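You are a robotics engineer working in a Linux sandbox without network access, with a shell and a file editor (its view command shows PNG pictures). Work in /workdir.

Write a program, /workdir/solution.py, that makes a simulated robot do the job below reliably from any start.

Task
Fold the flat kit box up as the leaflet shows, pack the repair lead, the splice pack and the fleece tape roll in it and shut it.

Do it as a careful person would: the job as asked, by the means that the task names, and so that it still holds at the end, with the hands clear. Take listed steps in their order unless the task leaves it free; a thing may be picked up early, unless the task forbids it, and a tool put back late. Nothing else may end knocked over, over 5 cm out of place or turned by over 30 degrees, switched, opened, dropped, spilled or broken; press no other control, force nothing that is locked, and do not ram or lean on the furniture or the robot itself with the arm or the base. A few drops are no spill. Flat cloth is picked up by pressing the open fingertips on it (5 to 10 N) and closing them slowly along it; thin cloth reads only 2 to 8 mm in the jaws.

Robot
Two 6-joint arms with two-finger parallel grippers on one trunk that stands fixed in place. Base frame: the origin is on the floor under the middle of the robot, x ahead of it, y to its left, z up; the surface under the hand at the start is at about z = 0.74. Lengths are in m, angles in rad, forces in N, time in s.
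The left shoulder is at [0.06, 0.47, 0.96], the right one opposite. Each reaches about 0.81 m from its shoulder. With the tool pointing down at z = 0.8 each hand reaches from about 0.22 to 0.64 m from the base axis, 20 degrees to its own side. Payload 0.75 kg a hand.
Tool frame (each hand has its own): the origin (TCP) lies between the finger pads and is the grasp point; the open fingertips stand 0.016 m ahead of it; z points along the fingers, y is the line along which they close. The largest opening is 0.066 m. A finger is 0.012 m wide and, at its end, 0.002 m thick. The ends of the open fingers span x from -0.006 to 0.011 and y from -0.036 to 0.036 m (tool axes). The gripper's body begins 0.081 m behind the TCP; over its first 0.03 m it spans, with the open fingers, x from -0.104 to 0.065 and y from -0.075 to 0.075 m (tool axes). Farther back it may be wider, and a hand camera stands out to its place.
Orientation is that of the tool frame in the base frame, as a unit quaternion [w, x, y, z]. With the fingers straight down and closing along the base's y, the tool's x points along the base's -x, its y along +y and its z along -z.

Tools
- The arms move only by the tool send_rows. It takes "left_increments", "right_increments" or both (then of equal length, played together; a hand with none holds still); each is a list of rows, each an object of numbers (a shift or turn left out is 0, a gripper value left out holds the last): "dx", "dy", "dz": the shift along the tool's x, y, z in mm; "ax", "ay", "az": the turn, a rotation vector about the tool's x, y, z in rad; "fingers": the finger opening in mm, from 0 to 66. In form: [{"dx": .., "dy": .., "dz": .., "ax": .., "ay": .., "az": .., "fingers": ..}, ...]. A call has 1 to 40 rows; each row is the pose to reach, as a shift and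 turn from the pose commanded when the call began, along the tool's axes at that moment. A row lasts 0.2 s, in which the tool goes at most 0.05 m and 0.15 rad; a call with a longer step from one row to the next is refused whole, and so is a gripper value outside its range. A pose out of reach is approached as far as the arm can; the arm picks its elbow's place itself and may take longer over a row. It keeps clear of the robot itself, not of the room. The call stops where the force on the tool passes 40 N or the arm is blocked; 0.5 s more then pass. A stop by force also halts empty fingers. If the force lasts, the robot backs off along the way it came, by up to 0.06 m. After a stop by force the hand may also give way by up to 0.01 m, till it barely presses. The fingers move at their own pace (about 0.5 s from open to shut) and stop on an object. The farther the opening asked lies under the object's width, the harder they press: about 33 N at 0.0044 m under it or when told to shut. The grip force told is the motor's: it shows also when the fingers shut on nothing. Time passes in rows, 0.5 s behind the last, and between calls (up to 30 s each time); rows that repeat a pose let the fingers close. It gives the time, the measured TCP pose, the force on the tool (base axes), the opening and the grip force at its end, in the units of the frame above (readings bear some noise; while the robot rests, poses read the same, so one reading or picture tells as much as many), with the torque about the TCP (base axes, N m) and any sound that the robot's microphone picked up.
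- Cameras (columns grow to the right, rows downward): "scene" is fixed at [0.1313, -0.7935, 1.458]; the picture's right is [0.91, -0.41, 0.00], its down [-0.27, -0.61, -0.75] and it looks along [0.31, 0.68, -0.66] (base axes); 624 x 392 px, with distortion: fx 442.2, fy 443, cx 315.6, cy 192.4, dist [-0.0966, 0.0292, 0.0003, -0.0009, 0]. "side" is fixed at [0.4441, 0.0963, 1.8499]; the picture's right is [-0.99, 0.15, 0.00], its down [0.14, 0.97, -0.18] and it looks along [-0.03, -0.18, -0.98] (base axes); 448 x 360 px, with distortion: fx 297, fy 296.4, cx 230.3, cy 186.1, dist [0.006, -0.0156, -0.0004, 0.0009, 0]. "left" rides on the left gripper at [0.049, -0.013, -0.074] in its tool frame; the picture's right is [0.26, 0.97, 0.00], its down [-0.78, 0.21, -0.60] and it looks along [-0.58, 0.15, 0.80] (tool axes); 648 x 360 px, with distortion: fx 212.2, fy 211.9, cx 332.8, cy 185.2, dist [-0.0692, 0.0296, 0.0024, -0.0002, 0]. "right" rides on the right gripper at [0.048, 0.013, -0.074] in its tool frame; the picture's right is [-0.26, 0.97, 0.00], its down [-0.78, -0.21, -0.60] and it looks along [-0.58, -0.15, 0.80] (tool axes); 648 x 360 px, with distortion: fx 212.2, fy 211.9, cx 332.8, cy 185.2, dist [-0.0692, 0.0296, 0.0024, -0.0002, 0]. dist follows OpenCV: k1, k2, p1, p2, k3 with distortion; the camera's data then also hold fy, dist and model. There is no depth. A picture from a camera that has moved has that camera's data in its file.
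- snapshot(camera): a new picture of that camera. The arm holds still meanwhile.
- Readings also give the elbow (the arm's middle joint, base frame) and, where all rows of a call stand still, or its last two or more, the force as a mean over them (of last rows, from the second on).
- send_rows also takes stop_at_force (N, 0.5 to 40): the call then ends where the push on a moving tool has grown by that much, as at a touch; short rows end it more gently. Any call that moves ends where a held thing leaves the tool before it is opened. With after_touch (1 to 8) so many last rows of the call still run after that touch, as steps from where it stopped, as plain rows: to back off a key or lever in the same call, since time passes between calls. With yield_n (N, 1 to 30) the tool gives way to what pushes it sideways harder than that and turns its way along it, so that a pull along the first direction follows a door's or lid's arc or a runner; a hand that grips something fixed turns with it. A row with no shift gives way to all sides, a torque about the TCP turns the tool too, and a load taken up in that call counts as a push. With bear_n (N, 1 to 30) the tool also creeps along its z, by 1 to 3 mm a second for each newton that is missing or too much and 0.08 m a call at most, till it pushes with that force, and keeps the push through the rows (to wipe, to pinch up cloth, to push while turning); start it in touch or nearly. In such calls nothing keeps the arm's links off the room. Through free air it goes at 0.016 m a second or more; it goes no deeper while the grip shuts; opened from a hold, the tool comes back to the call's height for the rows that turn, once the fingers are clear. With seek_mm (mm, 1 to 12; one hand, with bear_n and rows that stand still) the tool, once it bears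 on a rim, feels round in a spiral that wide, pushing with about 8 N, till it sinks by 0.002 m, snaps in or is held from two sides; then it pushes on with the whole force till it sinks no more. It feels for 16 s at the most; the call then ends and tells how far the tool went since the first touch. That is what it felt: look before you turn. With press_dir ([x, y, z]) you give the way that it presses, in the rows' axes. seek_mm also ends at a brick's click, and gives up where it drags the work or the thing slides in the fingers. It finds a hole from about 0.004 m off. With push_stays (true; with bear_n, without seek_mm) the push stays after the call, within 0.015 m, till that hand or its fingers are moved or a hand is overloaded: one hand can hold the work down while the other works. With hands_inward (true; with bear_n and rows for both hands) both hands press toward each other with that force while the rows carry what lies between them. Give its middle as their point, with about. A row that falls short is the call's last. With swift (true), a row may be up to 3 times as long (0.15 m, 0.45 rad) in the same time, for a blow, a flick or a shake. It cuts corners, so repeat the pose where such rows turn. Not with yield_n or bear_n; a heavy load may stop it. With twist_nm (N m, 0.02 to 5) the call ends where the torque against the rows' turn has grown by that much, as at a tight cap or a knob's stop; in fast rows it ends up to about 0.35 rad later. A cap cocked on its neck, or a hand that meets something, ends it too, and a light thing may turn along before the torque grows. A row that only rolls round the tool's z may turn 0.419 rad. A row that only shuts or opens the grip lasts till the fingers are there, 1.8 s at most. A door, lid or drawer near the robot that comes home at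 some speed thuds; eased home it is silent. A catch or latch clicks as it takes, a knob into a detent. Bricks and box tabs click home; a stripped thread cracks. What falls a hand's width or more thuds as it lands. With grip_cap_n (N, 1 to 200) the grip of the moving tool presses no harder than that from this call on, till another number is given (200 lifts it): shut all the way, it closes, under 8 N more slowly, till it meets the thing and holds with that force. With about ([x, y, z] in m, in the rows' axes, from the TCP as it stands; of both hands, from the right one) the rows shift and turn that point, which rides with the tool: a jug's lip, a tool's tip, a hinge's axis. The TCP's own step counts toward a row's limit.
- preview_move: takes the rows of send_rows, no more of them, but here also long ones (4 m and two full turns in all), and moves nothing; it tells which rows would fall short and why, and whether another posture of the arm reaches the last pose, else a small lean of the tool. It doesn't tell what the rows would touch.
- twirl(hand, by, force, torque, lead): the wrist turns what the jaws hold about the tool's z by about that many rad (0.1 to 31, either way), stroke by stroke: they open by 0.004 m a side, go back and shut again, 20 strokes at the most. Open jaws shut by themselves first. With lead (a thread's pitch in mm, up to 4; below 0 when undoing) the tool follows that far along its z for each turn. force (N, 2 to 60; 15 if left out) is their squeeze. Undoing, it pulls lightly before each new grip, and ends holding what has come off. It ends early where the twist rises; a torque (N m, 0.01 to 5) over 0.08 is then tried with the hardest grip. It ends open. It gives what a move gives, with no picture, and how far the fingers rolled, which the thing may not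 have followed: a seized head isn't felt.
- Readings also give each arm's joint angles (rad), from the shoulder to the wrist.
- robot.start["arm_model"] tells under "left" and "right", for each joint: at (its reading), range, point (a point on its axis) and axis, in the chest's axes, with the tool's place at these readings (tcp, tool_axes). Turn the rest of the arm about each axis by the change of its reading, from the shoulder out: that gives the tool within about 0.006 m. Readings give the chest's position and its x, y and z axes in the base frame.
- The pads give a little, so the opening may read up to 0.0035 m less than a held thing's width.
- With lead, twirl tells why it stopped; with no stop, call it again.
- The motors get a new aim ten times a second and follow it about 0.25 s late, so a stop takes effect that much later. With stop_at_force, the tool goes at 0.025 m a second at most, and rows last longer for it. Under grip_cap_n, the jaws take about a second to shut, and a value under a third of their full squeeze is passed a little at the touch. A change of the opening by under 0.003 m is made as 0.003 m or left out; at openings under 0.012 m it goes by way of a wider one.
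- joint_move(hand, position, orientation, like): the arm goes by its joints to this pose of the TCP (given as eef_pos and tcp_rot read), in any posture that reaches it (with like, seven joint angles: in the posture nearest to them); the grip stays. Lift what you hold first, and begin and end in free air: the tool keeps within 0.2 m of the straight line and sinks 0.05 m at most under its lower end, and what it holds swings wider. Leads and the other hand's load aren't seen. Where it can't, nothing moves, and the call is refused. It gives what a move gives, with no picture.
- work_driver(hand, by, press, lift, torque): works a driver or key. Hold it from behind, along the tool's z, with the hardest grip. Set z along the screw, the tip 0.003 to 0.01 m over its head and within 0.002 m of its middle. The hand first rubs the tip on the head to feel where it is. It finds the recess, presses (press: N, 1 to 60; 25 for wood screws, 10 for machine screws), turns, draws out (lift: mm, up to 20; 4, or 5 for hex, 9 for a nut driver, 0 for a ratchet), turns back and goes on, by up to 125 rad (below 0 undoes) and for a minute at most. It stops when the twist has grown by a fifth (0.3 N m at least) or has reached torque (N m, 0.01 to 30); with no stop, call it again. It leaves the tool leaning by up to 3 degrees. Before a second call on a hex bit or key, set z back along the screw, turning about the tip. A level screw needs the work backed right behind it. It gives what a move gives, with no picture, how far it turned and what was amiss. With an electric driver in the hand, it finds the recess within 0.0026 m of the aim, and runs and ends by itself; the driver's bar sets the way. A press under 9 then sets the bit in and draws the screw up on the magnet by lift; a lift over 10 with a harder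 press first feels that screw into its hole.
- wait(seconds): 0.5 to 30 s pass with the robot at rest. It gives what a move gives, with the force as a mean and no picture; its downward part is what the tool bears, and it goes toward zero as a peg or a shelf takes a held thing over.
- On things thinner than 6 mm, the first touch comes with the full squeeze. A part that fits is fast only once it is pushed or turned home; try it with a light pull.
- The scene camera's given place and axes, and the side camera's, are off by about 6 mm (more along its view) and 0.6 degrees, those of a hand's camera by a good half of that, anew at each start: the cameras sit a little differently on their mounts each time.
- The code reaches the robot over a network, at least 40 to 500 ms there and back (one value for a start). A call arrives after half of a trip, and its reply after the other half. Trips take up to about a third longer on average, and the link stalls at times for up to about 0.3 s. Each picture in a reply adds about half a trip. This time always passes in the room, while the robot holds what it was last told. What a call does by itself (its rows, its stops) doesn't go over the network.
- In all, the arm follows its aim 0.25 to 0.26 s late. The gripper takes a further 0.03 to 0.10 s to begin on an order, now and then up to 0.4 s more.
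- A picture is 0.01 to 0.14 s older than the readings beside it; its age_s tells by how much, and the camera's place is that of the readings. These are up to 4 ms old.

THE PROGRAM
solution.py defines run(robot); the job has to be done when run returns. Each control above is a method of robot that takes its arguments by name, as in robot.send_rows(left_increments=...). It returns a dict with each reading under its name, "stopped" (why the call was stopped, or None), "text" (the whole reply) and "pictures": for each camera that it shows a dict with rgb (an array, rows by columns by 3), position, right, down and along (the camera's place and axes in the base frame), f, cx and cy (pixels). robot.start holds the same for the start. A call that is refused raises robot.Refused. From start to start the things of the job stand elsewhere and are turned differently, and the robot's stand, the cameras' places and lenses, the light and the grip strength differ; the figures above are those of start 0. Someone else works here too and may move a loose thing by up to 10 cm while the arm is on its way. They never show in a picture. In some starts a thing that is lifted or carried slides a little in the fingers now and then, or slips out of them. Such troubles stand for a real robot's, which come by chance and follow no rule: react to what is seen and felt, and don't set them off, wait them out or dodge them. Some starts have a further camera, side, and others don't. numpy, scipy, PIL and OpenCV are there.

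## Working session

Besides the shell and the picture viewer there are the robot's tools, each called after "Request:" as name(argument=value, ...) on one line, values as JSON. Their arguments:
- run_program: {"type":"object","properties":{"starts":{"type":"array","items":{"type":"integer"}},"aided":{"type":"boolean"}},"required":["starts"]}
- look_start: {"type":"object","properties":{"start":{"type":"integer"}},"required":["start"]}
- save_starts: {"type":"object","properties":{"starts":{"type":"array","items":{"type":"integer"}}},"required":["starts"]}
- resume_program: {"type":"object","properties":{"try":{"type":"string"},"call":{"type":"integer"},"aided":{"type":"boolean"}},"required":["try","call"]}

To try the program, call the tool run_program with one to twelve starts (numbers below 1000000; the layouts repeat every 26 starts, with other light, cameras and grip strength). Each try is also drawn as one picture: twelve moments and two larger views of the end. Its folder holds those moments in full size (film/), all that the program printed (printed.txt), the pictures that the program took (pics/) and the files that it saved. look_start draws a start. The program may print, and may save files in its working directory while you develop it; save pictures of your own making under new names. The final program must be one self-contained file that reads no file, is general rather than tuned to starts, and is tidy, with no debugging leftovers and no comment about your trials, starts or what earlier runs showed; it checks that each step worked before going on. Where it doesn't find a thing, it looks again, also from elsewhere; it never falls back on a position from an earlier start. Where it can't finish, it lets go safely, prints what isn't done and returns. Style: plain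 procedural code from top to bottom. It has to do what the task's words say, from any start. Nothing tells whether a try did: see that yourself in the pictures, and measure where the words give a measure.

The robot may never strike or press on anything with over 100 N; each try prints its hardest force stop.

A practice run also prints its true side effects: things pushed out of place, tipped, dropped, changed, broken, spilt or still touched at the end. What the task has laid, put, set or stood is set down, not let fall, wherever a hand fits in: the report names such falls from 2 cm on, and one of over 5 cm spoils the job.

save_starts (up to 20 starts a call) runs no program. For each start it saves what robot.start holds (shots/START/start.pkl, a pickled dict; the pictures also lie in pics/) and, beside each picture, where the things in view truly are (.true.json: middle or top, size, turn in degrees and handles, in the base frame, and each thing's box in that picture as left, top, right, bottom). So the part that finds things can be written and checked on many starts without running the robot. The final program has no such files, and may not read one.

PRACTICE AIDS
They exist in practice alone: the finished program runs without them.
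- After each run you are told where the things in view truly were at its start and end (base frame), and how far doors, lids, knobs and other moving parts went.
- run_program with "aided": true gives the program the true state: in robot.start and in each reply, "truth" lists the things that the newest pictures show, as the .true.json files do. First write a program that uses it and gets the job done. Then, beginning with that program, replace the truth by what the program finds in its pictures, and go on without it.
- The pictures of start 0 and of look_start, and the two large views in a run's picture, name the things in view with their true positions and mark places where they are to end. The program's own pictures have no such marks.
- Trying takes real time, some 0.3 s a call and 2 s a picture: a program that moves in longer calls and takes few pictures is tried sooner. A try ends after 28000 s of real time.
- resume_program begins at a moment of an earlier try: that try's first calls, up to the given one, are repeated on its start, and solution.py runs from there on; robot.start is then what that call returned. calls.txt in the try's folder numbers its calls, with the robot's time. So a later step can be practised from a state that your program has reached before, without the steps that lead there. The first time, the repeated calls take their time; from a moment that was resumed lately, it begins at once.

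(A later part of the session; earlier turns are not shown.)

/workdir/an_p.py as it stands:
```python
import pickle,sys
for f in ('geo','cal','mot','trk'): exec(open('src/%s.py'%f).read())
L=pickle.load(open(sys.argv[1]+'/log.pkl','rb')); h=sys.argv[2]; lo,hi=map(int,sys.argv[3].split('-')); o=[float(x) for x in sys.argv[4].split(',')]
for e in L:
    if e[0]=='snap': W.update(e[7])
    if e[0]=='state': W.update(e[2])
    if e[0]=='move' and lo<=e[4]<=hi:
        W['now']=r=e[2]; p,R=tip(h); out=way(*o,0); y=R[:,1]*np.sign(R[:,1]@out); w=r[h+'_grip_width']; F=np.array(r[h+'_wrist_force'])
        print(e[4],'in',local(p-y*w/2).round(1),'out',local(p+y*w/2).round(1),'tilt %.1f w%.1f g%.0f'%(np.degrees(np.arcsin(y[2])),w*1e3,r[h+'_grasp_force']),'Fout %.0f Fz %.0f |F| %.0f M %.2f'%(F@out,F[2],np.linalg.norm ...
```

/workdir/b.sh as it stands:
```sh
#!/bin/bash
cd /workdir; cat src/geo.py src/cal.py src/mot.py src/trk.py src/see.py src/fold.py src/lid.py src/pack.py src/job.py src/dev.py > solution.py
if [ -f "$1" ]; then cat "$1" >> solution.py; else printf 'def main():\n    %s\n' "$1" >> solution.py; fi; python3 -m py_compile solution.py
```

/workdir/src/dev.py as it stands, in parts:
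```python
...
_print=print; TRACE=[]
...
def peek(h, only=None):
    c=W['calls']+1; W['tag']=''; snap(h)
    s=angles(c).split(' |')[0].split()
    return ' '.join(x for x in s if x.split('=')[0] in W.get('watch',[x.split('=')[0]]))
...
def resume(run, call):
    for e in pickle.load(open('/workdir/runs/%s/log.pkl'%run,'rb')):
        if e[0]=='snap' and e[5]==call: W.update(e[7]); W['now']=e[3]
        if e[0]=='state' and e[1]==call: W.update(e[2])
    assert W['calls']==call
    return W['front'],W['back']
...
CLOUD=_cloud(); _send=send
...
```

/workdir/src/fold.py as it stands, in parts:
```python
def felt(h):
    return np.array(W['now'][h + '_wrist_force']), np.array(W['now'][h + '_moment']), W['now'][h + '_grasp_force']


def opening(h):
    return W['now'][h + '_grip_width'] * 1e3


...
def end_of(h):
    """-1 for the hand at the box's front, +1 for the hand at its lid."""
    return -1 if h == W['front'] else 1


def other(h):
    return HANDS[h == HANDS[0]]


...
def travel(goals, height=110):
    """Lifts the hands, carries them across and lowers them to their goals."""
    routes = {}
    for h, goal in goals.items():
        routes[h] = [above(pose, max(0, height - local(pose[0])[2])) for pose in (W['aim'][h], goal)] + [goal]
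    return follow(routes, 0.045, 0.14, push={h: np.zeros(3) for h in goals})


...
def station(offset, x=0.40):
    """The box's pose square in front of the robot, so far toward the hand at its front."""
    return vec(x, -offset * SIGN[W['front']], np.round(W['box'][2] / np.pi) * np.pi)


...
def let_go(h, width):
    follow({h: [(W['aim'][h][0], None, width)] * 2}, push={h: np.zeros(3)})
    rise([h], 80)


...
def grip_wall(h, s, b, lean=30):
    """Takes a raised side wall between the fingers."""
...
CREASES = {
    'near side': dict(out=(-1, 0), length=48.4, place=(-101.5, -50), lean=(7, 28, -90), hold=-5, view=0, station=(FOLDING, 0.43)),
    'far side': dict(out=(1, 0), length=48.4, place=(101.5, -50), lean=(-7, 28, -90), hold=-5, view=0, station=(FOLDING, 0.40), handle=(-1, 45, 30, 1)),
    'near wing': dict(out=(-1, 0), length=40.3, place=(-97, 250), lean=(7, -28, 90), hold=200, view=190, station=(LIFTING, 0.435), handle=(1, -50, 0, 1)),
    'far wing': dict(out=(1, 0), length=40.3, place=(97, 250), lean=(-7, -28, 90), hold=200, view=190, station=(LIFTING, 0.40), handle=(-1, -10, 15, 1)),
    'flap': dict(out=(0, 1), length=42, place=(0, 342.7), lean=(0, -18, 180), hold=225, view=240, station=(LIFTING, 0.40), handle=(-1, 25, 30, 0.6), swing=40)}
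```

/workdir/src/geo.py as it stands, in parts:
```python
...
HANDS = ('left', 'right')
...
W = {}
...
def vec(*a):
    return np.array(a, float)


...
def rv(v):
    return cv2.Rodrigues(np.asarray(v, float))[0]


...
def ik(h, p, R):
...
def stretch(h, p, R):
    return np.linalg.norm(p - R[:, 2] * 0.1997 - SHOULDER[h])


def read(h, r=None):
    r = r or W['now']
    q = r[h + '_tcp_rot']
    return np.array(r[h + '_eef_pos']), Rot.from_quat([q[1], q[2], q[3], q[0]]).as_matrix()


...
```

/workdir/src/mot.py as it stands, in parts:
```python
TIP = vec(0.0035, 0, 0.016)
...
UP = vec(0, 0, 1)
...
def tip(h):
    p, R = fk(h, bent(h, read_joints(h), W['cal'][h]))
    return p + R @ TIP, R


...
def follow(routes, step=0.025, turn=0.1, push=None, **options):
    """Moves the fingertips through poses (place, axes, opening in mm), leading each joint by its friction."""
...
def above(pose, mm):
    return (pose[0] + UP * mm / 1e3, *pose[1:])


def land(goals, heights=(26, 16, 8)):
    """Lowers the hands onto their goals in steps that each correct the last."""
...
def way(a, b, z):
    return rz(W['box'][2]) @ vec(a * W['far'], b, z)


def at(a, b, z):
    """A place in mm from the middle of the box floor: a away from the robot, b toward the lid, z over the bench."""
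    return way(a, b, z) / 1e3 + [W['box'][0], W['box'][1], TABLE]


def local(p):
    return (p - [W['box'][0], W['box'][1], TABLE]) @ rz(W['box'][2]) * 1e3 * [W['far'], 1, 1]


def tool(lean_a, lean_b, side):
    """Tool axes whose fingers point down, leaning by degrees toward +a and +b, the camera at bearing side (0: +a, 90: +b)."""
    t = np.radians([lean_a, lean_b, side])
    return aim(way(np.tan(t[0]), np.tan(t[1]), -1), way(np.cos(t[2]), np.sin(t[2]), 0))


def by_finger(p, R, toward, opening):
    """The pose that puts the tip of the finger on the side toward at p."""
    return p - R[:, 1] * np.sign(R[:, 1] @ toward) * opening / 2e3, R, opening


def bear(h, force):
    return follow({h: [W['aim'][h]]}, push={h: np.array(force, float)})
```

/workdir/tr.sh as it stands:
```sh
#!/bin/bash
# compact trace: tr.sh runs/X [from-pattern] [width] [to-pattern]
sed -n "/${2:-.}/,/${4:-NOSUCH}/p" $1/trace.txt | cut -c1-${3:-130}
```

Request:
resume_program(try="056_start3", call=374, aided=true)

```text
start 3: the program ran to its end; ended at 653 s after 24 calls; force stops 5, the hardest at 40 N; side effects: kit box front is still touched; kit box inner is still touched; kit box right side is still touched; picture: runs/057_start3/film.png
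truly, at the start (base frame, m): flat kit box middle [0.447, 0.177, 0.741], turned 166.0 degrees; repair lead middle [0.337, 0.4, 0.75], turned 61.0 degrees; flat kit box inside top [0.447, 0.175, 0.743], turned 166.0 degrees; splice pack middle [0.569, 0.456, 0.751], turned 167.0 degrees; fleece tape roll middle [0.436, -0.308, 0.749], turned 92.0 degrees; flat kit box right front ear middle [0.355, 0.33, 0.741], turned to -0.0 degrees (shut 90.0, open 0.0); flat kit box lid middle [0.389, -0.063, 0.741], turned to 0.0 degrees (shut 90.0, open 0.0); flat kit box right side middle [0.325, 0.206, 0.741], turned to 0.0 degrees (shut 90.0, open 0.0); flat kit box right lid wing middle [0.275, -0.038, 0.741], turned to 0.0 degrees (shut 90.0, open 0.0); flat kit box front wall middle [0.477, 0.299, 0.741], turned to -0.0 degrees (shut 90.0, open 0.0); flat kit box back wall middle [0.417, 0.054, 0.741], turned to -0.0 degrees (shut 90.0, open 0.0); flat kit box wall top middle [0.484, 0.325, 0.741], turned to -0.0 degrees (shut 90.0, open 0.0); flat kit box inner wall middle [0.49, 0.351, 0.741], turned to 0.0 degrees (shut 90.0, open 0.0); flat kit box right back ear middle [0.296, 0.085, 0.741], turned to 0.0 degrees (shut 90.0, open 0.0); flat kit box lid flap middle [0.361, -0.175, 0.741], turned to 0.0 degrees (shut 90.0, open 0.0); flat kit box left lid wing middle [0.501, -0.093, 0.741], turned to 0.0 degrees (shut 90.0, open 0.0)
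truly, at the end (base frame, m): flat kit box middle [0.408, 0.029, 0.741], turned 178.0 degrees; repair lead middle [0.357, 0.458, 0.75], turned 1.0 degrees; flat kit box inside top [0.408, 0.027, 0.743], turned 178.0 degrees; splice pack middle [0.569, 0.456, 0.751], turned 167.0 degrees; fleece tape roll middle [0.437, -0.419, 0.749], turned 69.0 degrees; flat kit box inner wall middle [0.412, 0.123, 0.768], turned to 110.6 degrees (shut 90.0, open 0.0); flat kit box front wall middle [0.412, 0.13, 0.766], turned to 90.6 degrees (shut 90.0, open 0.0); flat kit box wall top middle [0.412, 0.126, 0.791], turned to 69.4 degrees (shut 90.0, open 0.0); flat kit box right side middle [0.307, 0.033, 0.766], turned to 91.6 degrees (shut 90.0, open 0.0); flat kit box right back ear middle [0.33, -0.068, 0.765], turned to 86.9 degrees (shut 90.0, open 0.0); flat kit box right front ear middle [0.34, 0.13, 0.765], turned to 90.0 degrees (shut 90.0, open 0.0); flat kit box left front ear middle [0.485, 0.124, 0.766], turned to 90.0 degrees (shut 90.0, open 0.0); flat kit box back wall middle [0.402, -0.097, 0.741], turned to 0.0 degrees (shut 90.0, open 0.0); flat kit box left side middle [0.51, 0.024, 0.766], turned to 88.4 degrees (shut 90.0, open 0.0); flat kit box left back ear middle [0.479, -0.075, 0.766], turned to 84.9 degrees (shut 90.0, open 0.0); flat kit box right lid wing middle [0.281, -0.216, 0.742], turned to 0.2 degrees (shut 90.0, open 0.0)
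truly, parts that move: flat kit box right front ear turns from 90 (shut) to 0 (open) degrees: -0 at the start, -9.2 to 143.8 on the way, 90 at the end; flat kit box lid turns from 90 (shut) to 0 (open) degrees: 0 at the start, -0.1 to 0 on the way, -0 at the end; flat kit box right side turns from 90 (shut) to 0 (open) degrees: 0 at the start, 0 to 139 on the way, 91.6 at the end; flat kit box right lid wing turns from 90 (shut) to 0 (open) degrees: 0 at the start, 0 to 0.3 on the way, 0.2 at the end; flat kit box front wall turns from 90 (shut) to 0 (open) degrees: -0 at the start, -0 to 91.6 on the way, 90.6 at the end; flat kit box back wall turns from 90 (shut) to 0 (open) degrees: -0 at the start, -1.3 to 2.5 on the way, 0 at the end; flat kit box wall top turns from 90 (shut) to 0 (open) degrees: -0 at the start, -0 to 77.2 on the way, 69.4 at the end; flat kit box inner wall turns from 90 (shut) to 0 (open) degrees: 0 at the start, 0 to 116 on the way, 110.6 at the end
-4 9 fw=90 in=109 top=71 w8.6 [  6. -87.  19.] [-10.  14.  16.] 0
-8 9 fw=90 in=108 top=72 w9.2 [  6. -87.  19.] [-13.  17.  16.] 0
-12 9 fw=91 in=108 top=73 w10.8 [  8. -87.  19.] [-12.  19.  15.] 0
-16 9 fw=91 in=107 top=73 w13.4 [  8. -88.  18.] [-12.  20.  16.] 0
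-20 9 fw=91 in=106 top=74 w15.8 [  9. -88.  18.] [-13.  22.  17.] 0
-20 0 fw=90 in=107 top=74 w16.0 [ 12. -86.  18.] [1. 0. 3.] 0
-24 0 fw=91 in=106 top=74 w18.0 [ 14. -85.  18.] [-8. 17. 21.] 0
-10 0 fw=90 in=115 top=65 w10.4 [ 12. -84.  18.] [ 12. -10.   4.] 0
0 0 fw=90 in=116 top=64 w8.4 [  8. -85.  18.] [ 12. -12.   2.] 0
0 -8 fw=90 in=116 top=64 w8.4 [  9. -86.  17.] [-8.  7. 33.] 0
-10 -8 fw=90 in=114 top=66 w8.4 [ 10. -85.  17.] [10. -9.  3.] 0
-18 -8 fw=91 in=111 top=69 w14.4 [ 12. -86.  16.] [-14.  20.  26.] 0
```

```bash
cd /workdir && cat > src/e32.py <<'E'
def main():
    h,L=resume('056_start3',374); W['watch']=['in','top','fw','Fs','Ns']
    def pose(z, width, lean=0):
        return by_finger(at(0, -97, z), tool(0, lean, 180), way(0, -1, 0), width)
    def rep(t): _print(t,peek(L),'w%.1f'%opening(h),local(tip(h)[0]).round(0),felt(h)[0].round(0),W['clicks'])
    let_go(L,30); rep('off')
    grip_wall(L,1,20); rep('far')
    p,R,_=W['aim'][L]
    follow({L:[(p,rv(way(0,-1,0)*W['far']*0.0)@R,0)]},push={L:way(-5,0,0)}); rep('push')
    follow({h: [pose(9, 12, 0)] * 3}, step=0.004); rep('loose')
    for lean,z in ((0,9),(-4,9),(-8,9),(-12,9),(-16,9)):
        follow({h: [(*pose(z, max(opening(h) - 3, 8), lean)[:2], 0)] * 3}, step=0.004)
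        rep(lean)
        if W['clicks']: break
E
./b.sh src/e32.py
```

```text
(no output)
```

Request:
resume_program(try="056_start3", call=374, aided=true)

```text
start 3: the program ran to its end; ended at 651 s after 23 calls; force stops 0; side effects: kit box front is still touched; kit box inner is still touched; kit box left side is still touched; picture: runs/058_start3/film.png
truly, at the start (base frame, m): flat kit box middle [0.447, 0.177, 0.741], turned 166.0 degrees; repair lead middle [0.337, 0.4, 0.75], turned 61.0 degrees; flat kit box inside top [0.447, 0.175, 0.743], turned 166.0 degrees; splice pack middle [0.569, 0.456, 0.751], turned 167.0 degrees; fleece tape roll middle [0.436, -0.308, 0.749], turned 92.0 degrees; flat kit box right front ear middle [0.355, 0.33, 0.741], turned to -0.0 degrees (shut 90.0, open 0.0); flat kit box lid middle [0.389, -0.063, 0.741], turned to 0.0 degrees (shut 90.0, open 0.0); flat kit box right side middle [0.325, 0.206, 0.741], turned to 0.0 degrees (shut 90.0, open 0.0); flat kit box right lid wing middle [0.275, -0.038, 0.741], turned to 0.0 degrees (shut 90.0, open 0.0); flat kit box front wall middle [0.477, 0.299, 0.741], turned to -0.0 degrees (shut 90.0, open 0.0); flat kit box back wall middle [0.417, 0.054, 0.741], turned to -0.0 degrees (shut 90.0, open 0.0); flat kit box wall top middle [0.484, 0.325, 0.741], turned to -0.0 degrees (shut 90.0, open 0.0); flat kit box inner wall middle [0.49, 0.351, 0.741], turned to 0.0 degrees (shut 90.0, open 0.0); flat kit box right back ear middle [0.296, 0.085, 0.741], turned to 0.0 degrees (shut 90.0, open 0.0); flat kit box lid flap middle [0.361, -0.175, 0.741], turned to 0.0 degrees (shut 90.0, open 0.0); flat kit box left lid wing middle [0.501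, -0.093, 0.741], turned to 0.0 degrees (shut 90.0, open 0.0)
truly, at the end (base frame, m): flat kit box middle [0.4, 0.03, 0.741], turned 179.0 degrees; repair lead middle [0.357, 0.458, 0.75], turned 1.0 degrees; flat kit box inside top [0.4, 0.028, 0.743], turned 179.0 degrees; splice pack middle [0.569, 0.456, 0.751], turned 167.0 degrees; fleece tape roll middle [0.437, -0.419, 0.749], turned 69.0 degrees; flat kit box inner wall middle [0.402, 0.125, 0.768], turned to 107.4 degrees (shut 90.0, open 0.0); flat kit box front wall middle [0.402, 0.131, 0.766], turned to 90.6 degrees (shut 90.0, open 0.0); flat kit box wall top middle [0.402, 0.127, 0.791], turned to 72.8 degrees (shut 90.0, open 0.0); flat kit box left side middle [0.502, 0.028, 0.766], turned to 90.6 degrees (shut 90.0, open 0.0); flat kit box right front ear middle [0.329, 0.129, 0.766], turned to 90.0 degrees (shut 90.0, open 0.0); flat kit box left back ear middle [0.473, -0.072, 0.765], turned to 84.9 degrees (shut 90.0, open 0.0); flat kit box right side middle [0.298, 0.031, 0.766], turned to 88.5 degrees (shut 90.0, open 0.0); flat kit box back wall middle [0.399, -0.096, 0.741], turned to 0.1 degrees (shut 90.0, open 0.0); flat kit box right back ear middle [0.324, -0.069, 0.766], turned to 86.8 degrees (shut 90.0, open 0.0); flat kit box left lid wing middle [0.513, -0.221, 0.742], turned to 1.1 degrees (shut 90.0, open 0.0); flat kit box lid middle [0.397, -0.217, 0.742], turned to -0.1 degrees (shut 90.0, open 0.0)
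truly, parts that move: flat kit box right front ear turns from 90 (shut) to 0 (open) degrees: -0 at the start, -0 to 90 on the way, 90 at the end; flat kit box lid turns from 90 (shut) to 0 (open) degrees: 0 at the start, -0.1 to 0 on the way, -0.1 at the end; flat kit box right side turns from 90 (shut) to 0 (open) degrees: 0 at the start, 0 to 91.5 on the way, 88.5 at the end; flat kit box right lid wing turns from 90 (shut) to 0 (open) degrees: 0 at the start, 0 to 0.2 on the way, 0.2 at the end; flat kit box front wall turns from 90 (shut) to 0 (open) degrees: -0 at the start, -0 to 90.6 on the way, 90.6 at the end; flat kit box back wall turns from 90 (shut) to 0 (open) degrees: -0 at the start, -0.4 to 0.1 on the way, 0.1 at the end; flat kit box wall top turns from 90 (shut) to 0 (open) degrees: -0 at the start, -0 to 72.8 on the way, 72.8 at the end; flat kit box inner wall turns from 90 (shut) to 0 (open) degrees: 0 at the start, 0 to 110.5 on the way, 107.4 at the end
off Fs=88 Ns=92 fw=90 in=110 top=70 w8.2 [  6. -87.  20.] [ 4. -4.  1.] 0
far Fs=91 Ns=91 fw=90 in=110 top=70 w8.2 [  4. -86.  21.] [ 2. -3. -0.] 0
push Fs=91 Ns=91 fw=90 in=110 top=70 w8.2 [  4. -86.  21.] [ 1. -2. -0.] 0
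loose Fs=90 Ns=88 fw=90 in=108 top=67 w11.2 [  3. -85.  20.] [-19.  16.   6.] 0
0 Fs=90 Ns=88 fw=90 in=110 top=70 w8.4 [  4. -86.  20.] [ 8. -8.  2.] 0
-4 Fs=90 Ns=88 fw=90 in=109 top=71 w8.4 [  3. -86.  20.] [-19.  20.  21.] 0
-8 Fs=90 Ns=88 fw=90 in=109 top=71 w9.0 [  3. -86.  19.] [-18.  19.  21.] 0
-12 Fs=90 Ns=88 fw=91 in=108 top=72 w10.6 [  4. -86.  20.] [-17.  20.  19.] 0
-16 Fs=91 Ns=88 fw=91 in=107 top=73 w13.0 [  4. -86.  19.] [-18.  21.  19.] 0
```

```bash
cd /workdir && cat > src/e32.py <<'E'
def main():
    h,L=resume('056_start3',374); W['watch']=['in','top','fw','Fs','Ns']
    def pose(z, width, lean=0, a=0):
        return by_finger(at(a, -97, z), tool(0, lean, 180), way(0, -1, 0), width)
    def rep(t): _print(t,peek(L),'w%.1f'%opening(h),local(tip(h)[0]).round(0),felt(h)[0].round(0),W['clicks'])
    let_go(L,30)
    grip_wall(L,1,20); rep('far')
    for lean,z in ((-4,12),(-8,12),(-12,12),(-16,12),(0,14),(4,14)):
        follow({h: [(*pose(z, max(opening(h) - 3, 8), lean)[:2], 0)] * 3}, step=0.004)
        rep(lean)
        if W['clicks']: return
    let_go(L,30)
    b=local(tip(h)[0])[1]
    P=at(-85,b+2,53),tool(20,-50,0),0
    travel({L:above(P,40)}); land({L:P},(16,8)); rep('on')
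    for f in (10,18,25,30):
        bear(L,-UP*f); rep('press %d %s'%(f,local(tip(L)[0]).round(0)))
        if W['clicks']: return
    for lean,z in ((-2,12),(-6,12)):
        follow({h: [(*pose(z, max(opening(h) - 3, 8), lean)[:2], 0)] * 3}, step=0.004)
        rep(lean)
E
./b.sh src/e32.py
```

```text
(no output)
```

Request:
resume_program(try="056_start3", call=374, aided=true)

```text
start 3: the program ran to its end; ended at 673 s after 39 calls; force stops 1, the hardest at 40 N; side effects: kit box front is still touched; kit box inner is still touched; picture: runs/059_start3/film.png
truly, at the start (base frame, m): flat kit box middle [0.447, 0.177, 0.741], turned 166.0 degrees; repair lead middle [0.337, 0.4, 0.75], turned 61.0 degrees; flat kit box inside top [0.447, 0.175, 0.743], turned 166.0 degrees; splice pack middle [0.569, 0.456, 0.751], turned 167.0 degrees; fleece tape roll middle [0.436, -0.308, 0.749], turned 92.0 degrees; flat kit box right front ear middle [0.355, 0.33, 0.741], turned to -0.0 degrees (shut 90.0, open 0.0); flat kit box lid middle [0.389, -0.063, 0.741], turned to 0.0 degrees (shut 90.0, open 0.0); flat kit box right side middle [0.325, 0.206, 0.741], turned to 0.0 degrees (shut 90.0, open 0.0); flat kit box right lid wing middle [0.275, -0.038, 0.741], turned to 0.0 degrees (shut 90.0, open 0.0); flat kit box front wall middle [0.477, 0.299, 0.741], turned to -0.0 degrees (shut 90.0, open 0.0); flat kit box back wall middle [0.417, 0.054, 0.741], turned to -0.0 degrees (shut 90.0, open 0.0); flat kit box wall top middle [0.484, 0.325, 0.741], turned to -0.0 degrees (shut 90.0, open 0.0); flat kit box inner wall middle [0.49, 0.351, 0.741], turned to 0.0 degrees (shut 90.0, open 0.0); flat kit box right back ear middle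 [0.296, 0.085, 0.741], turned to 0.0 degrees (shut 90.0, open 0.0); flat kit box lid flap middle [0.361, -0.175, 0.741], turned to 0.0 degrees (shut 90.0, open 0.0); flat kit box left lid wing middle [0.501, -0.093, 0.741], turned to 0.0 degrees (shut 90.0, open 0.0)
truly, at the end (base frame, m): flat kit box middle [0.402, 0.039, 0.741], turned 178.0 degrees; repair lead middle [0.357, 0.458, 0.75], turned 1.0 degrees; flat kit box inside top [0.402, 0.038, 0.743], turned 178.0 degrees; splice pack middle [0.569, 0.456, 0.751], turned 167.0 degrees; fleece tape roll middle [0.437, -0.419, 0.749], turned 69.0 degrees; flat kit box inner wall middle [0.406, 0.134, 0.768], turned to 112.4 degrees (shut 90.0, open 0.0); flat kit box front wall middle [0.406, 0.141, 0.766], turned to 90.5 degrees (shut 90.0, open 0.0); flat kit box wall top middle [0.406, 0.137, 0.791], turned to 67.5 degrees (shut 90.0, open 0.0); flat kit box left front ear middle [0.478, 0.134, 0.765], turned to 89.9 degrees (shut 90.0, open 0.0); flat kit box left side middle [0.503, 0.035, 0.766], turned to 90.1 degrees (shut 90.0, open 0.0); flat kit box right side middle [0.301, 0.044, 0.766], turned to 91.2 degrees (shut 90.0, open 0.0); flat kit box left back ear middle [0.472, -0.064, 0.765], turned to 84.8 degrees (shut 90.0, open 0.0); flat kit box right back ear middle [0.324, -0.057, 0.765], turned to 86.8 degrees (shut 90.0, open 0.0); flat kit box back wall middle [0.397, -0.086, 0.741], turned to 0.0 degrees (shut 90.0, open 0.0); flat kit box lid middle [0.391, -0.207, 0.742], turned to -0.0 degrees (shut 90.0, open 0.0); flat kit box left lid wing middle [0.507, -0.215, 0.742], turned to 1.1 degrees (shut 90.0, open 0.0)
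truly, parts that move: flat kit box right front ear turns from 90 (shut) to 0 (open) degrees: -0 at the start, -0 to 89.9 on the way, 89.7 at the end; flat kit box lid turns from 90 (shut) to 0 (open) degrees: 0 at the start, -1.4 to 0.1 on the way, -0 at the end; flat kit box right side turns from 90 (shut) to 0 (open) degrees: 0 at the start, 0 to 91.5 on the way, 91.2 at the end; flat kit box right lid wing turns from 90 (shut) to 0 (open) degrees: 0 at the start, 0 to 0.2 on the way, 0.2 at the end; flat kit box front wall turns from 90 (shut) to 0 (open) degrees: -0 at the start, -0 to 90.6 on the way, 90.5 at the end; flat kit box back wall turns from 90 (shut) to 0 (open) degrees: -0 at the start, -2.5 to 0.1 on the way, 0 at the end; flat kit box wall top turns from 90 (shut) to 0 (open) degrees: -0 at the start, -0 to 73.2 on the way, 67.5 at the end; flat kit box inner wall turns from 90 (shut) to 0 (open) degrees: 0 at the start, 0 to 119.6 on the way, 112.4 at the end
far Fs=90 Ns=91 fw=90 in=110 top=70 w8.2 [  5. -87.  20.] [ 3. -2. -0.] 0
-4 Fs=90 Ns=91 fw=90 in=109 top=71 w8.4 [  3. -86.  19.] [-12.  14.  11.] 0
-8 Fs=90 Ns=91 fw=90 in=108 top=72 w9.0 [  3. -86.  19.] [-15.  15.  13.] 0
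-12 Fs=90 Ns=92 fw=90 in=108 top=73 w10.6 [  4. -86.  19.] [-14.  17.  13.] 0
-16 Fs=91 Ns=92 fw=91 in=107 top=73 w12.8 [  5. -86.  18.] [-14.  18.  13.] 0
0 Fs=90 Ns=91 fw=90 in=119 top=60 w8.0 [  2. -86.  19.] [ 12. -14.  -8.] 0
4 Fs=90 Ns=91 fw=90 in=120 top=60 w8.4 [  1. -88.  18.] [ 12. -13.  -7.] 0
on Fs=90 Ns=91 fw=90 in=115 top=65 w8.0 [  1. -99.  18.] [-1.  1.  5.] 0
press 10 [ 38. -32. 118.] Fs=90 Ns=91 fw=90 in=115 top=65 w8.0 [  1. -99.  18.] [1. 1. 0.] 0
press 18 [ 32. -27.  91.] Fs=90 Ns=91 fw=90 in=115 top=65 w8.0 [  1. -99.  18.] [ 0. -1.  1.] 0
press 25 [ 29. -22.  76.] Fs=90 Ns=91 fw=90 in=115 top=65 w8.0 [  1. -99.  18.] [ 0. -0.  1.] 0
press 30 [ 25. -19.  64.] Fs=90 Ns=91 fw=90 in=115 top=65 w8.0 [  1. -99.  18.] [ 1. -1.  0.] 0
-2 Fs=90 Ns=91 fw=90 in=113 top=66 w8.2 [  4. -95.  18.] [-15.  16.  24.] 0
-6 Fs=90 Ns=91 fw=90 in=112 top=68 w8.8 [  5. -95.  18.] [-14.  16.  23.] 0
```

```bash
cd /workdir && cut -c1-150 runs/059_start3/trace.txt | head -20
```

```text
  resync [ -9. -12.   0.   0.   0.  35.] #376 w29.8 g0 F7
  wall #381 w1.8 g33 F4
  NEAR 7 call 385
  NEAR 5 call 387
  NEAR 5 call 389
  NEAR 6 call 391
  resync [  0.  29. -84.   0.  40.  24.] #396 w29.8 g0 F7
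  NEAR 1 call 397
  JOINT q5 0.11 q6 2.97 q2 1.01 call 397
  call 397 stopped in row 13 (right hand): the arm was blocked
  NEAR 1 call 398
  JOINT q5 0.10 q6 3.07 q2 0.79 call 398
  call 398 right hand out of reach, approached as far as the arm can: row 6 (row 6: joint 6 at its end (1 is at the shoulder); short by 0.013 m and 0.
  NEAR 2 call 399
  JOINT q5 0.09 q6 3.10 q2 0.80 call 399
  call 399 right hand out of reach, approached as far as the arm can: row 4 (row 4: joint 6 at its end (1 is at the shoulder); short by 0.028 m and 0.
  NEAR 1 call 400
  JOINT q5 0.08 q6 3.14 q2 0.81 call 400
  call 400 stopped in row 6 (right hand): the arm was blocked (hand on the other arm)
  NEAR 3 call 402
```

```bash
cd /workdir && for r in 056_start3 056_start10 056_start17 056_start21; do ./tr.sh runs/$r '== 2' 190 '== [TF]' | grep -E '^  (bench|prise)|nesi' | sed -E 's/^fit.* (nesi.*)/\1\n/; s/^ +//' | tr '\n' '|' | sed 's/||/\n/g; s/prise //g'; echo; done;  python3 an_p.py runs/056_start21 left 61-72 -1,0 | cut -c1-120;  python3 an_p.py runs/056_start17 left 90-106 -1,0 | cut -c1-120
```

```text
bench -1.5 #93 w65.2 g0 F24|-2 -1.4 #94 w59.6 g13 F35|20 -0.5 #95 w59.6 g0 F2|40 -18.1 #96 w39.6 g0 F26|nesi 6/0?
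bench -1.5 #110 w65.6 g0 F19|-2 -1.1 #111 w60.2 g13 F34|20 -2.6 #112 w57.8 g0 F5|40 -19.5 #113 w38.4 g0 F28|nesi 12/0?
bench -1.5 #138 w66.0 g0 F21|-2 -3.1 #139 w59.0 g16 F34|20 -0.3 #140 w60.8 g0 F9|40 -16.2 #141 w42.2 g0 F27|nesi 16/0?
nesi 83/82

bench -4.8 #85 w66.0 g0 F19|-5 -2.4 #86 w58.5 g13 F31|20 -12.8 #87 w47.3 g11 F39|40 -9.3 #88 w48.4 g0 F8|nesi 10/0?
bench -4.8 #123 w66.0 g1 F19|-5 -3.3 #124 w58.3 g12 F25|20 -10.9 #125 w49.9 g0 F4|40 -27.0 #126 w31.2 g0 F36|nesi 11/0?
bench -4.8 #161 w66.0 g0 F19|-5 -6.0 #162 w55.9 g13 F28|20 -4.2 #163 w56.8 g0 F8|40 -20.2 #164 w38.1 g0 F31|nesi 17/0?
nesi 79/134?

bench -4.8 #107 w65.9 g1 F23|-5 -3.2 #108 w57.8 g13 F28|20 -4.5 #109 w55.6 g14 F39|40 -13.8 #110 w43.9 g16 F32|nesi 17/0?
nesi 80/135?

bench -1.8 #69 w66.0 g0 F22|-2 -1.8 #70 w59.2 g13 F32|20 5.1 #71 w65.2 g0 F12|40 -11.5 #72 w46.2 g0 F27|nesi 4/0?
bench -2.2 #88 w65.2 g0 F20|-2 -2.3 #89 w58.8 g12 F35|20 -0.2 #90 w60.0 g0 F11|40 -16.6 #91 w41.2 g0 F29|nesi 6/0?
bench -2.2 #107 w65.6 g0 F20|-2 -2.0 #108 w59.2 g13 F34|20 0.9 #109 w61.2 g0 F6|40 -13.5 #110 w44.4 g0 F31|nesi 5/0?
bench -2.5 #138 w65.6 g0 F20|-2 -4.4 #139 w56.8 g13 F35|20 -3.9 #140 w56.4 g0 F9|40 -20.0 #141 w37.8 g0 F30|nesi 8/0?
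bench -2.2 #168 w65.6 g0 F24|-2 -4.1 #169 w57.4 g13 F29|20 -5.6 #170 w55.0 g15 F39|40 -13.7 #171 w44.4 g15 F32|nesi 21/0?
nesi 81/81

61 in [-89.5 -54.   28. ] out [-155.4  -53.7   29.1] tilt 0.9 w66.0 g0 Fout -3 Fz 4 |F| 5 M 0.24
62 in [-89.1 -51.9  17.8] out [-155.1  -52.    18.8] tilt 0.8 w66.0 g0 Fout 1 Fz 4 |F| 5 M 0.16
63 in [-92.4 -52.3   9.2] out [-158.4  -51.9   10.5] tilt 1.2 w66.0 g0 Fout 6 Fz 4 |F| 12 M 0.05
64 in [-89.  -50.8   3.3] out [-154.8  -50.4    4.6] tilt 1.1 w65.8 g0 Fout 9 Fz 9 |F| 17 M -0.18
65 in [-87.7 -50.5   3.9] out [-153.3  -50.1    4.5] tilt 0.5 w65.6 g0 Fout -8 Fz 34 |F| 37 M -1.13
66 in [-88.3 -50.6   3.5] out [-154.2  -50.5    2.3] tilt -1.0 w66.0 g0 Fout -7 Fz 13 |F| 18 M -0.36
67 in [-88.5 -50.5   3.2] out [-154.5  -50.7    1.4] tilt -1.5 w66.0 g0 Fout -9 Fz 13 |F| 20 M -0.38
68 in [-88.1 -50.1   3.8] out [-154.1  -50.3    1.4] tilt -2.1 w66.0 g0 Fout -9 Fz 12 |F| 21 M -0.39
69 in [-88.  -50.5   3.5] out [-153.9  -50.9    0.6] tilt -2.5 w66.0 g0 Fout -9 Fz 13 |F| 22 M 0.20
70 in [-90.7 -51.2   3.5] out [-149.9  -51.7    1. ] tilt -2.4 w59.2 g13 Fout 8 Fz 30 |F| 32 M -1.16
71 in [-88.5 -49.9   3.9] out [-151.9  -50.1   19. ] tilt 13.4 w65.2 g0 Fout -6 Fz 6 |F| 12 M 0.07
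72 in [-92.8 -50.    4.5] out [-128.7  -50.1   33.7] tilt 39.1 w46.2 g0 Fout 11 Fz 22 |F| 27 M -0.64
90 in [-91.5 -55.4  24.8] out [-157.   -55.6   25.6] tilt 0.7 w65.5 g0 Fout -2 Fz 4 |F| 5 M 0.14
91 in [-91.2 -53.   16.5] out [-156.7  -54.    17.3] tilt 0.7 w65.5 g0 Fout 7 Fz 4 |F| 12 M 0.15
92 in [-90.3 -52.4  10.6] out [-155.8  -51.5   11.5] tilt 0.7 w65.5 g0 Fout 4 Fz 5 |F| 9 M 0.14
93 in [-90.3 -50.5   3.4] out [-155.8  -50.1    4.7] tilt 1.1 w65.5 g0 Fout 7 Fz 5 |F| 13 M 0.14
94 in [-90.3 -50.8   2. ] out [-155.4  -50.5    3.1] tilt 1.0 w65.1 g0 Fout -5 Fz 32 |F| 35 M -0.80
95 in [-90.3 -51.2   2.1] out [-156.1  -51.7    0.9] tilt -1.0 w65.9 g1 Fout -9 Fz 18 |F| 26 M -0.34
96 in [-90.2 -51.6   2.3] out [-156.1  -52.3    0.8] tilt -1.3 w65.9 g1 Fout -8 Fz 15 |F| 24 M -0.30
97 in [-91.  -50.9   1.9] out [-156.9  -52.    -0.3] tilt -2.0 w65.9 g0 Fout -8 Fz 17 |F| 24 M -0.30
98 in [-90.  -51.6   2.4] out [-155.9  -52.3   -0.5] tilt -2.5 w65.9 g1 Fout -3 Fz 16 |F| 17 M -0.44
99 in [-90.9 -50.9   2.5] out [-156.7  -51.7   -0.6] tilt -2.7 w65.9 g1 Fout -7 Fz 16 |F| 22 M -0.25
100 in [-90.5 -51.    2.7] out [-156.3  -51.8   -1. ] tilt -3.2 w65.9 g1 Fout -6 Fz 16 |F| 22 M -0.38
101 in [-90.4 -52.    2. ] out [-156.2  -52.8   -1.9] tilt -3.4 w65.9 g1 Fout -7 Fz 16 |F| 22 M -0.36
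102 in [-90.5 -51.8   2.1] out [-156.3  -52.7   -1.9] tilt -3.5 w65.9 g1 Fout -6 Fz 17 |F| 21 M -0.29
103 in [-90.5 -52.1   2.1] out [-156.2  -52.8   -2.8] tilt -4.3 w65.9 g1 Fout -6 Fz 19 |F| 24 M -0.43
104 in [-91.2 -52.    1.8] out [-156.9  -52.9   -3.2] tilt -4.3 w65.9 g2 Fout -6 Fz 18 |F| 23 M -0.42
105 in [-90.9 -51.5   2.3] out [-156.6  -52.3   -2.8] tilt -4.4 w65.9 g2 Fout -6 Fz 21 |F| 24 M -0.47
106 in [-90.5 -51.4   2.2] out [-156.2  -52.2   -3.9] tilt -5.3 w65.9 g1 Fout -8 Fz 18 |F| 24 M -0.50
```

```bash
cd /workdir && grep -h -E 'JOINT|STRETCH|NEAR' runs/056_start{17,21,10}/trace.txt | tr '\n' '|' | cut -c1-900; cat > an_k.py <<'E'
import sys
for f in ('geo','cal','mot','trk','see','fold','lid','pack','dev'): exec(open('src/%s.py'%f).read())
print=_print
from scipy.spatial import cKDTree
W.update(front='right',back='left',far=1.0,box=vec(0.4,-0.05,0),cal={h:np.zeros(14) for h in HANDS})
def info(h,pose):
    p,R=pose[:2]; q=ik(h,p-R@TIP,R); return stretch(h,p-R@TIP,R),q[4],q[5],q[1]
def gap(a,b): return cKDTree(a[0]-a[1]@TIP+CLOUD@a[1].T).query(b[0]-b[1]@TIP+CLOUD@b[1].T)[0].min()*1e3
def lev(name,h,handle,swing):
    c=CREASES[name]; W['box']=station(*c['station']); H=other(h); s,b,lean,share=handle; out=way(*c['out'],0)
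    pivot,axis=at(*c['place'],1.5),np.cross(UP,out); p,R=at(s*103,b,24),tool(0,-end_of(H)*lean,end_of(H)*90)
    arc=[(pivot+rv(axis*t)@(p-pivot),rv(axis*t*share)@R) for t in np.radians(np.linspace(0,swing,10))]
    I=np.array([info(H,a) for a in arc]); pin=at(*c['place'],5)+out*0.013,tool(*c['lean'])
    print(name,handle,swing,'stretch %.3f q5 %.2f gap %.0f'%(I[:,0].max(),I[:,1].min(),min(gap(a,pin) for a in arc)),'pin',np.round(info(h,pin),3))
if __name__=='__main__':
  for hd in ((-1,45,30,1),(-1,45,45,1),(-1,70,30,1),(-1,70,15,1),(-1,75,40,1)): lev('far side','right',hd,42)
  for n in ('near wing','far wing','flap'): lev(n,'left',CREASES[n]['handle'],CREASES[n].get('swing',45))
E
python3 an_k.py
```

```text
  JOINT q5 0.17 q6 0.97 q2 1.02 call 81|  JOINT q5 0.20 q6 1.77 q2 0.53 call 126|  NEAR 11 call 148|  STRETCH 0.601 call 167|  STRETCH 0.605 call 171|  JOINT q5 0.65 q6 1.17 q2 1.22 call 171|  NEAR 10 call 190|  NEAR 11 call 457|  NEAR 9 call 458|  NEAR 12 call 203|  NEAR 10 call 219|  STRETCH 0.603 call 238|  JOINT q5 1.14 q6 1.31 q2 1.24 call 238|  STRETCH 0.606 call 242|  JOINT q5 0.62 q6 1.23 q2 1.24 call 242|  NEAR 9 call 261|  NEAR 7 call 471|  NEAR 10 call 530|  STRETCH 0.606 call 231|  JOINT q5 1.09 q6 1.23 q2 1.32 call 231|  STRETCH 0.606 call 235|  JOINT q5 0.61 q6 1.16 q2 1.24 call 235|  NEAR 7 call 536|  NEAR 6 call 537|
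far side (-1, 45, 30, 1) 42 stretch 0.573 q5 0.43 gap 58 pin [ 0.55  1.02 -1.31  0.99]
far side (-1, 45, 45, 1) 42 stretch 0.524 q5 0.43 gap 83 pin [ 0.55  1.02 -1.31  0.99]
far side (-1, 70, 30, 1) 42 stretch 0.557 q5 0.41 gap 70 pin [ 0.55  1.02 -1.31  0.99]
far side (-1, 70, 15, 1) 42 stretch 0.603 q5 0.68 gap 54 pin [ 0.55  1.02 -1.31  0.99]
far side (-1, 75, 40, 1) 42 stretch 0.522 q5 0.40 gap 95 pin [ 0.55  1.02 -1.31  0.99]
near wing (1, -50, 0, 1) 45 stretch 0.567 q5 0.67 gap 147 pin [ 0.34  0.27 -2.01  0.49]
far wing (-1, -10, 15, 1) 45 stretch 0.549 q5 0.51 gap 145 pin [ 0.53  0.98 -1.39  0.93]
flap (-1, 25, 30, 0.6) 40 stretch 0.549 q5 0.38 gap 207 pin [0.38 0.57 0.01 0.52]
```

```bash
cd /workdir && sed -n '/fit #20/,/== T/p' runs/056_start10/trace.txt | head -14 | cut -c1-100; python3 - <<'E'
import pickle
for f in ('geo','cal','mot','trk'): exec(open('/workdir/src/%s.py'%f).read())
L=pickle.load(open('/workdir/runs/056_start10/log.pkl','rb'))
for e in L:
    if e[0]=='snap': W.update(e[7])
    if e[0]=='state': W.update(e[2])
    if e[0]=='move' and 229<=e[4]<=237:
        W['now']=e[2]; print(e[4],[(h[0],local(tip(h)[0]).round(0),round(stretch(h,*e[1][h]),3),ik(h,*e[1][h])[1].round(2)) for h in HANDS])
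print(W['cal'])
E
```

```text
fit #204 q0.64 432 -43 0.8 d-2 -2 -0.2 nesi 79/134?
fit #215 q0.62 410 -48 0.6 d-1 -1 -0.4
  wall #221 w1.8 g33 F7
  lever Ffe=2 Fs=41 Nbe=-1 Ns=93 bw=2 fw=2 #228 w1.8 g32 F31
  STRETCH 0.606 call 231
  JOINT q5 1.09 q6 1.23 q2 1.32 call 231
  resync [  0. -69. 141.   0. -61. -21.] #231 w0.0 g13 F5
  STRETCH 0.606 call 235
  JOINT q5 0.61 q6 1.16 q2 1.24 call 235
fit #237 q0.61 411 -49 0.1 d-2 -1 0.1 fasi 23/41?
  lift Ffe=1 Fs=49 Nbe=-1 Ns=81 #250 w66.0 g0 F30
  top Fs=129 Nbe=-1 Ns=81 #255 w66.0 g0 F6
fit #262 q0.63 405 -41 -0.9 d-2 -2 0.1 fasi 77/76
== True Flw=1 Fs=76 Nbe=-1 |407 -39 741 -1 t0
230 [('l', array([-54.,  45., 135.]), np.float64(0.55), np.float64(0.77)), ('r', array([114., -47.,   5.]), np.float64(0.559), np.float64(1.08))]
231 [('l', array([-51.,  47., 134.]), np.float64(0.55), np.float64(0.77)), ('r', array([168., -55.,  64.]), np.float64(0.606), np.float64(1.32))]
232 [('l', array([-100.,   44.,   27.]), np.float64(0.442), np.float64(0.65)), ('r', array([167., -56.,  61.]), np.float64(0.604), np.float64(1.25))]
233 [('l', array([-100.,   46.,   23.]), np.float64(0.442), np.float64(0.65)), ('r', array([167., -56.,  61.]), np.float64(0.604), np.float64(1.25))]
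234 [('l', array([-104.,   49.,   79.]), np.float64(0.447), np.float64(0.49)), ('r', array([167., -56.,  61.]), np.float64(0.604), np.float64(1.25))]
235 [('l', array([  3., 150., 150.]), np.float64(0.493), np.float64(0.46)), ('r', array([  -0., -152.,  152.]), np.float64(0.436), np.float64(0.27))]
{'left': array([ 0.  , -0.  ,  0.  , -0.01,  0.01, -0.05,  0.  ,  0.  ,  0.  ,  0.  ,  0.  , -0.01,  0.01,  0.  ]), 'right': array([-0.01, -0.  ,  0.  ,  0.02,  0.02, -0.04,  0.  , -0.  , -0.  , -0.  ,  0.  , -0.  ,  0.  , -0.  ]), 'scene': array([-0.  ,  0.  , -0.01, -0.  , -0.01, -0.01]), 'side': array([-0.  ,  0.  , -0.01, -0.  ,  0.  ,  0.  ])}
```

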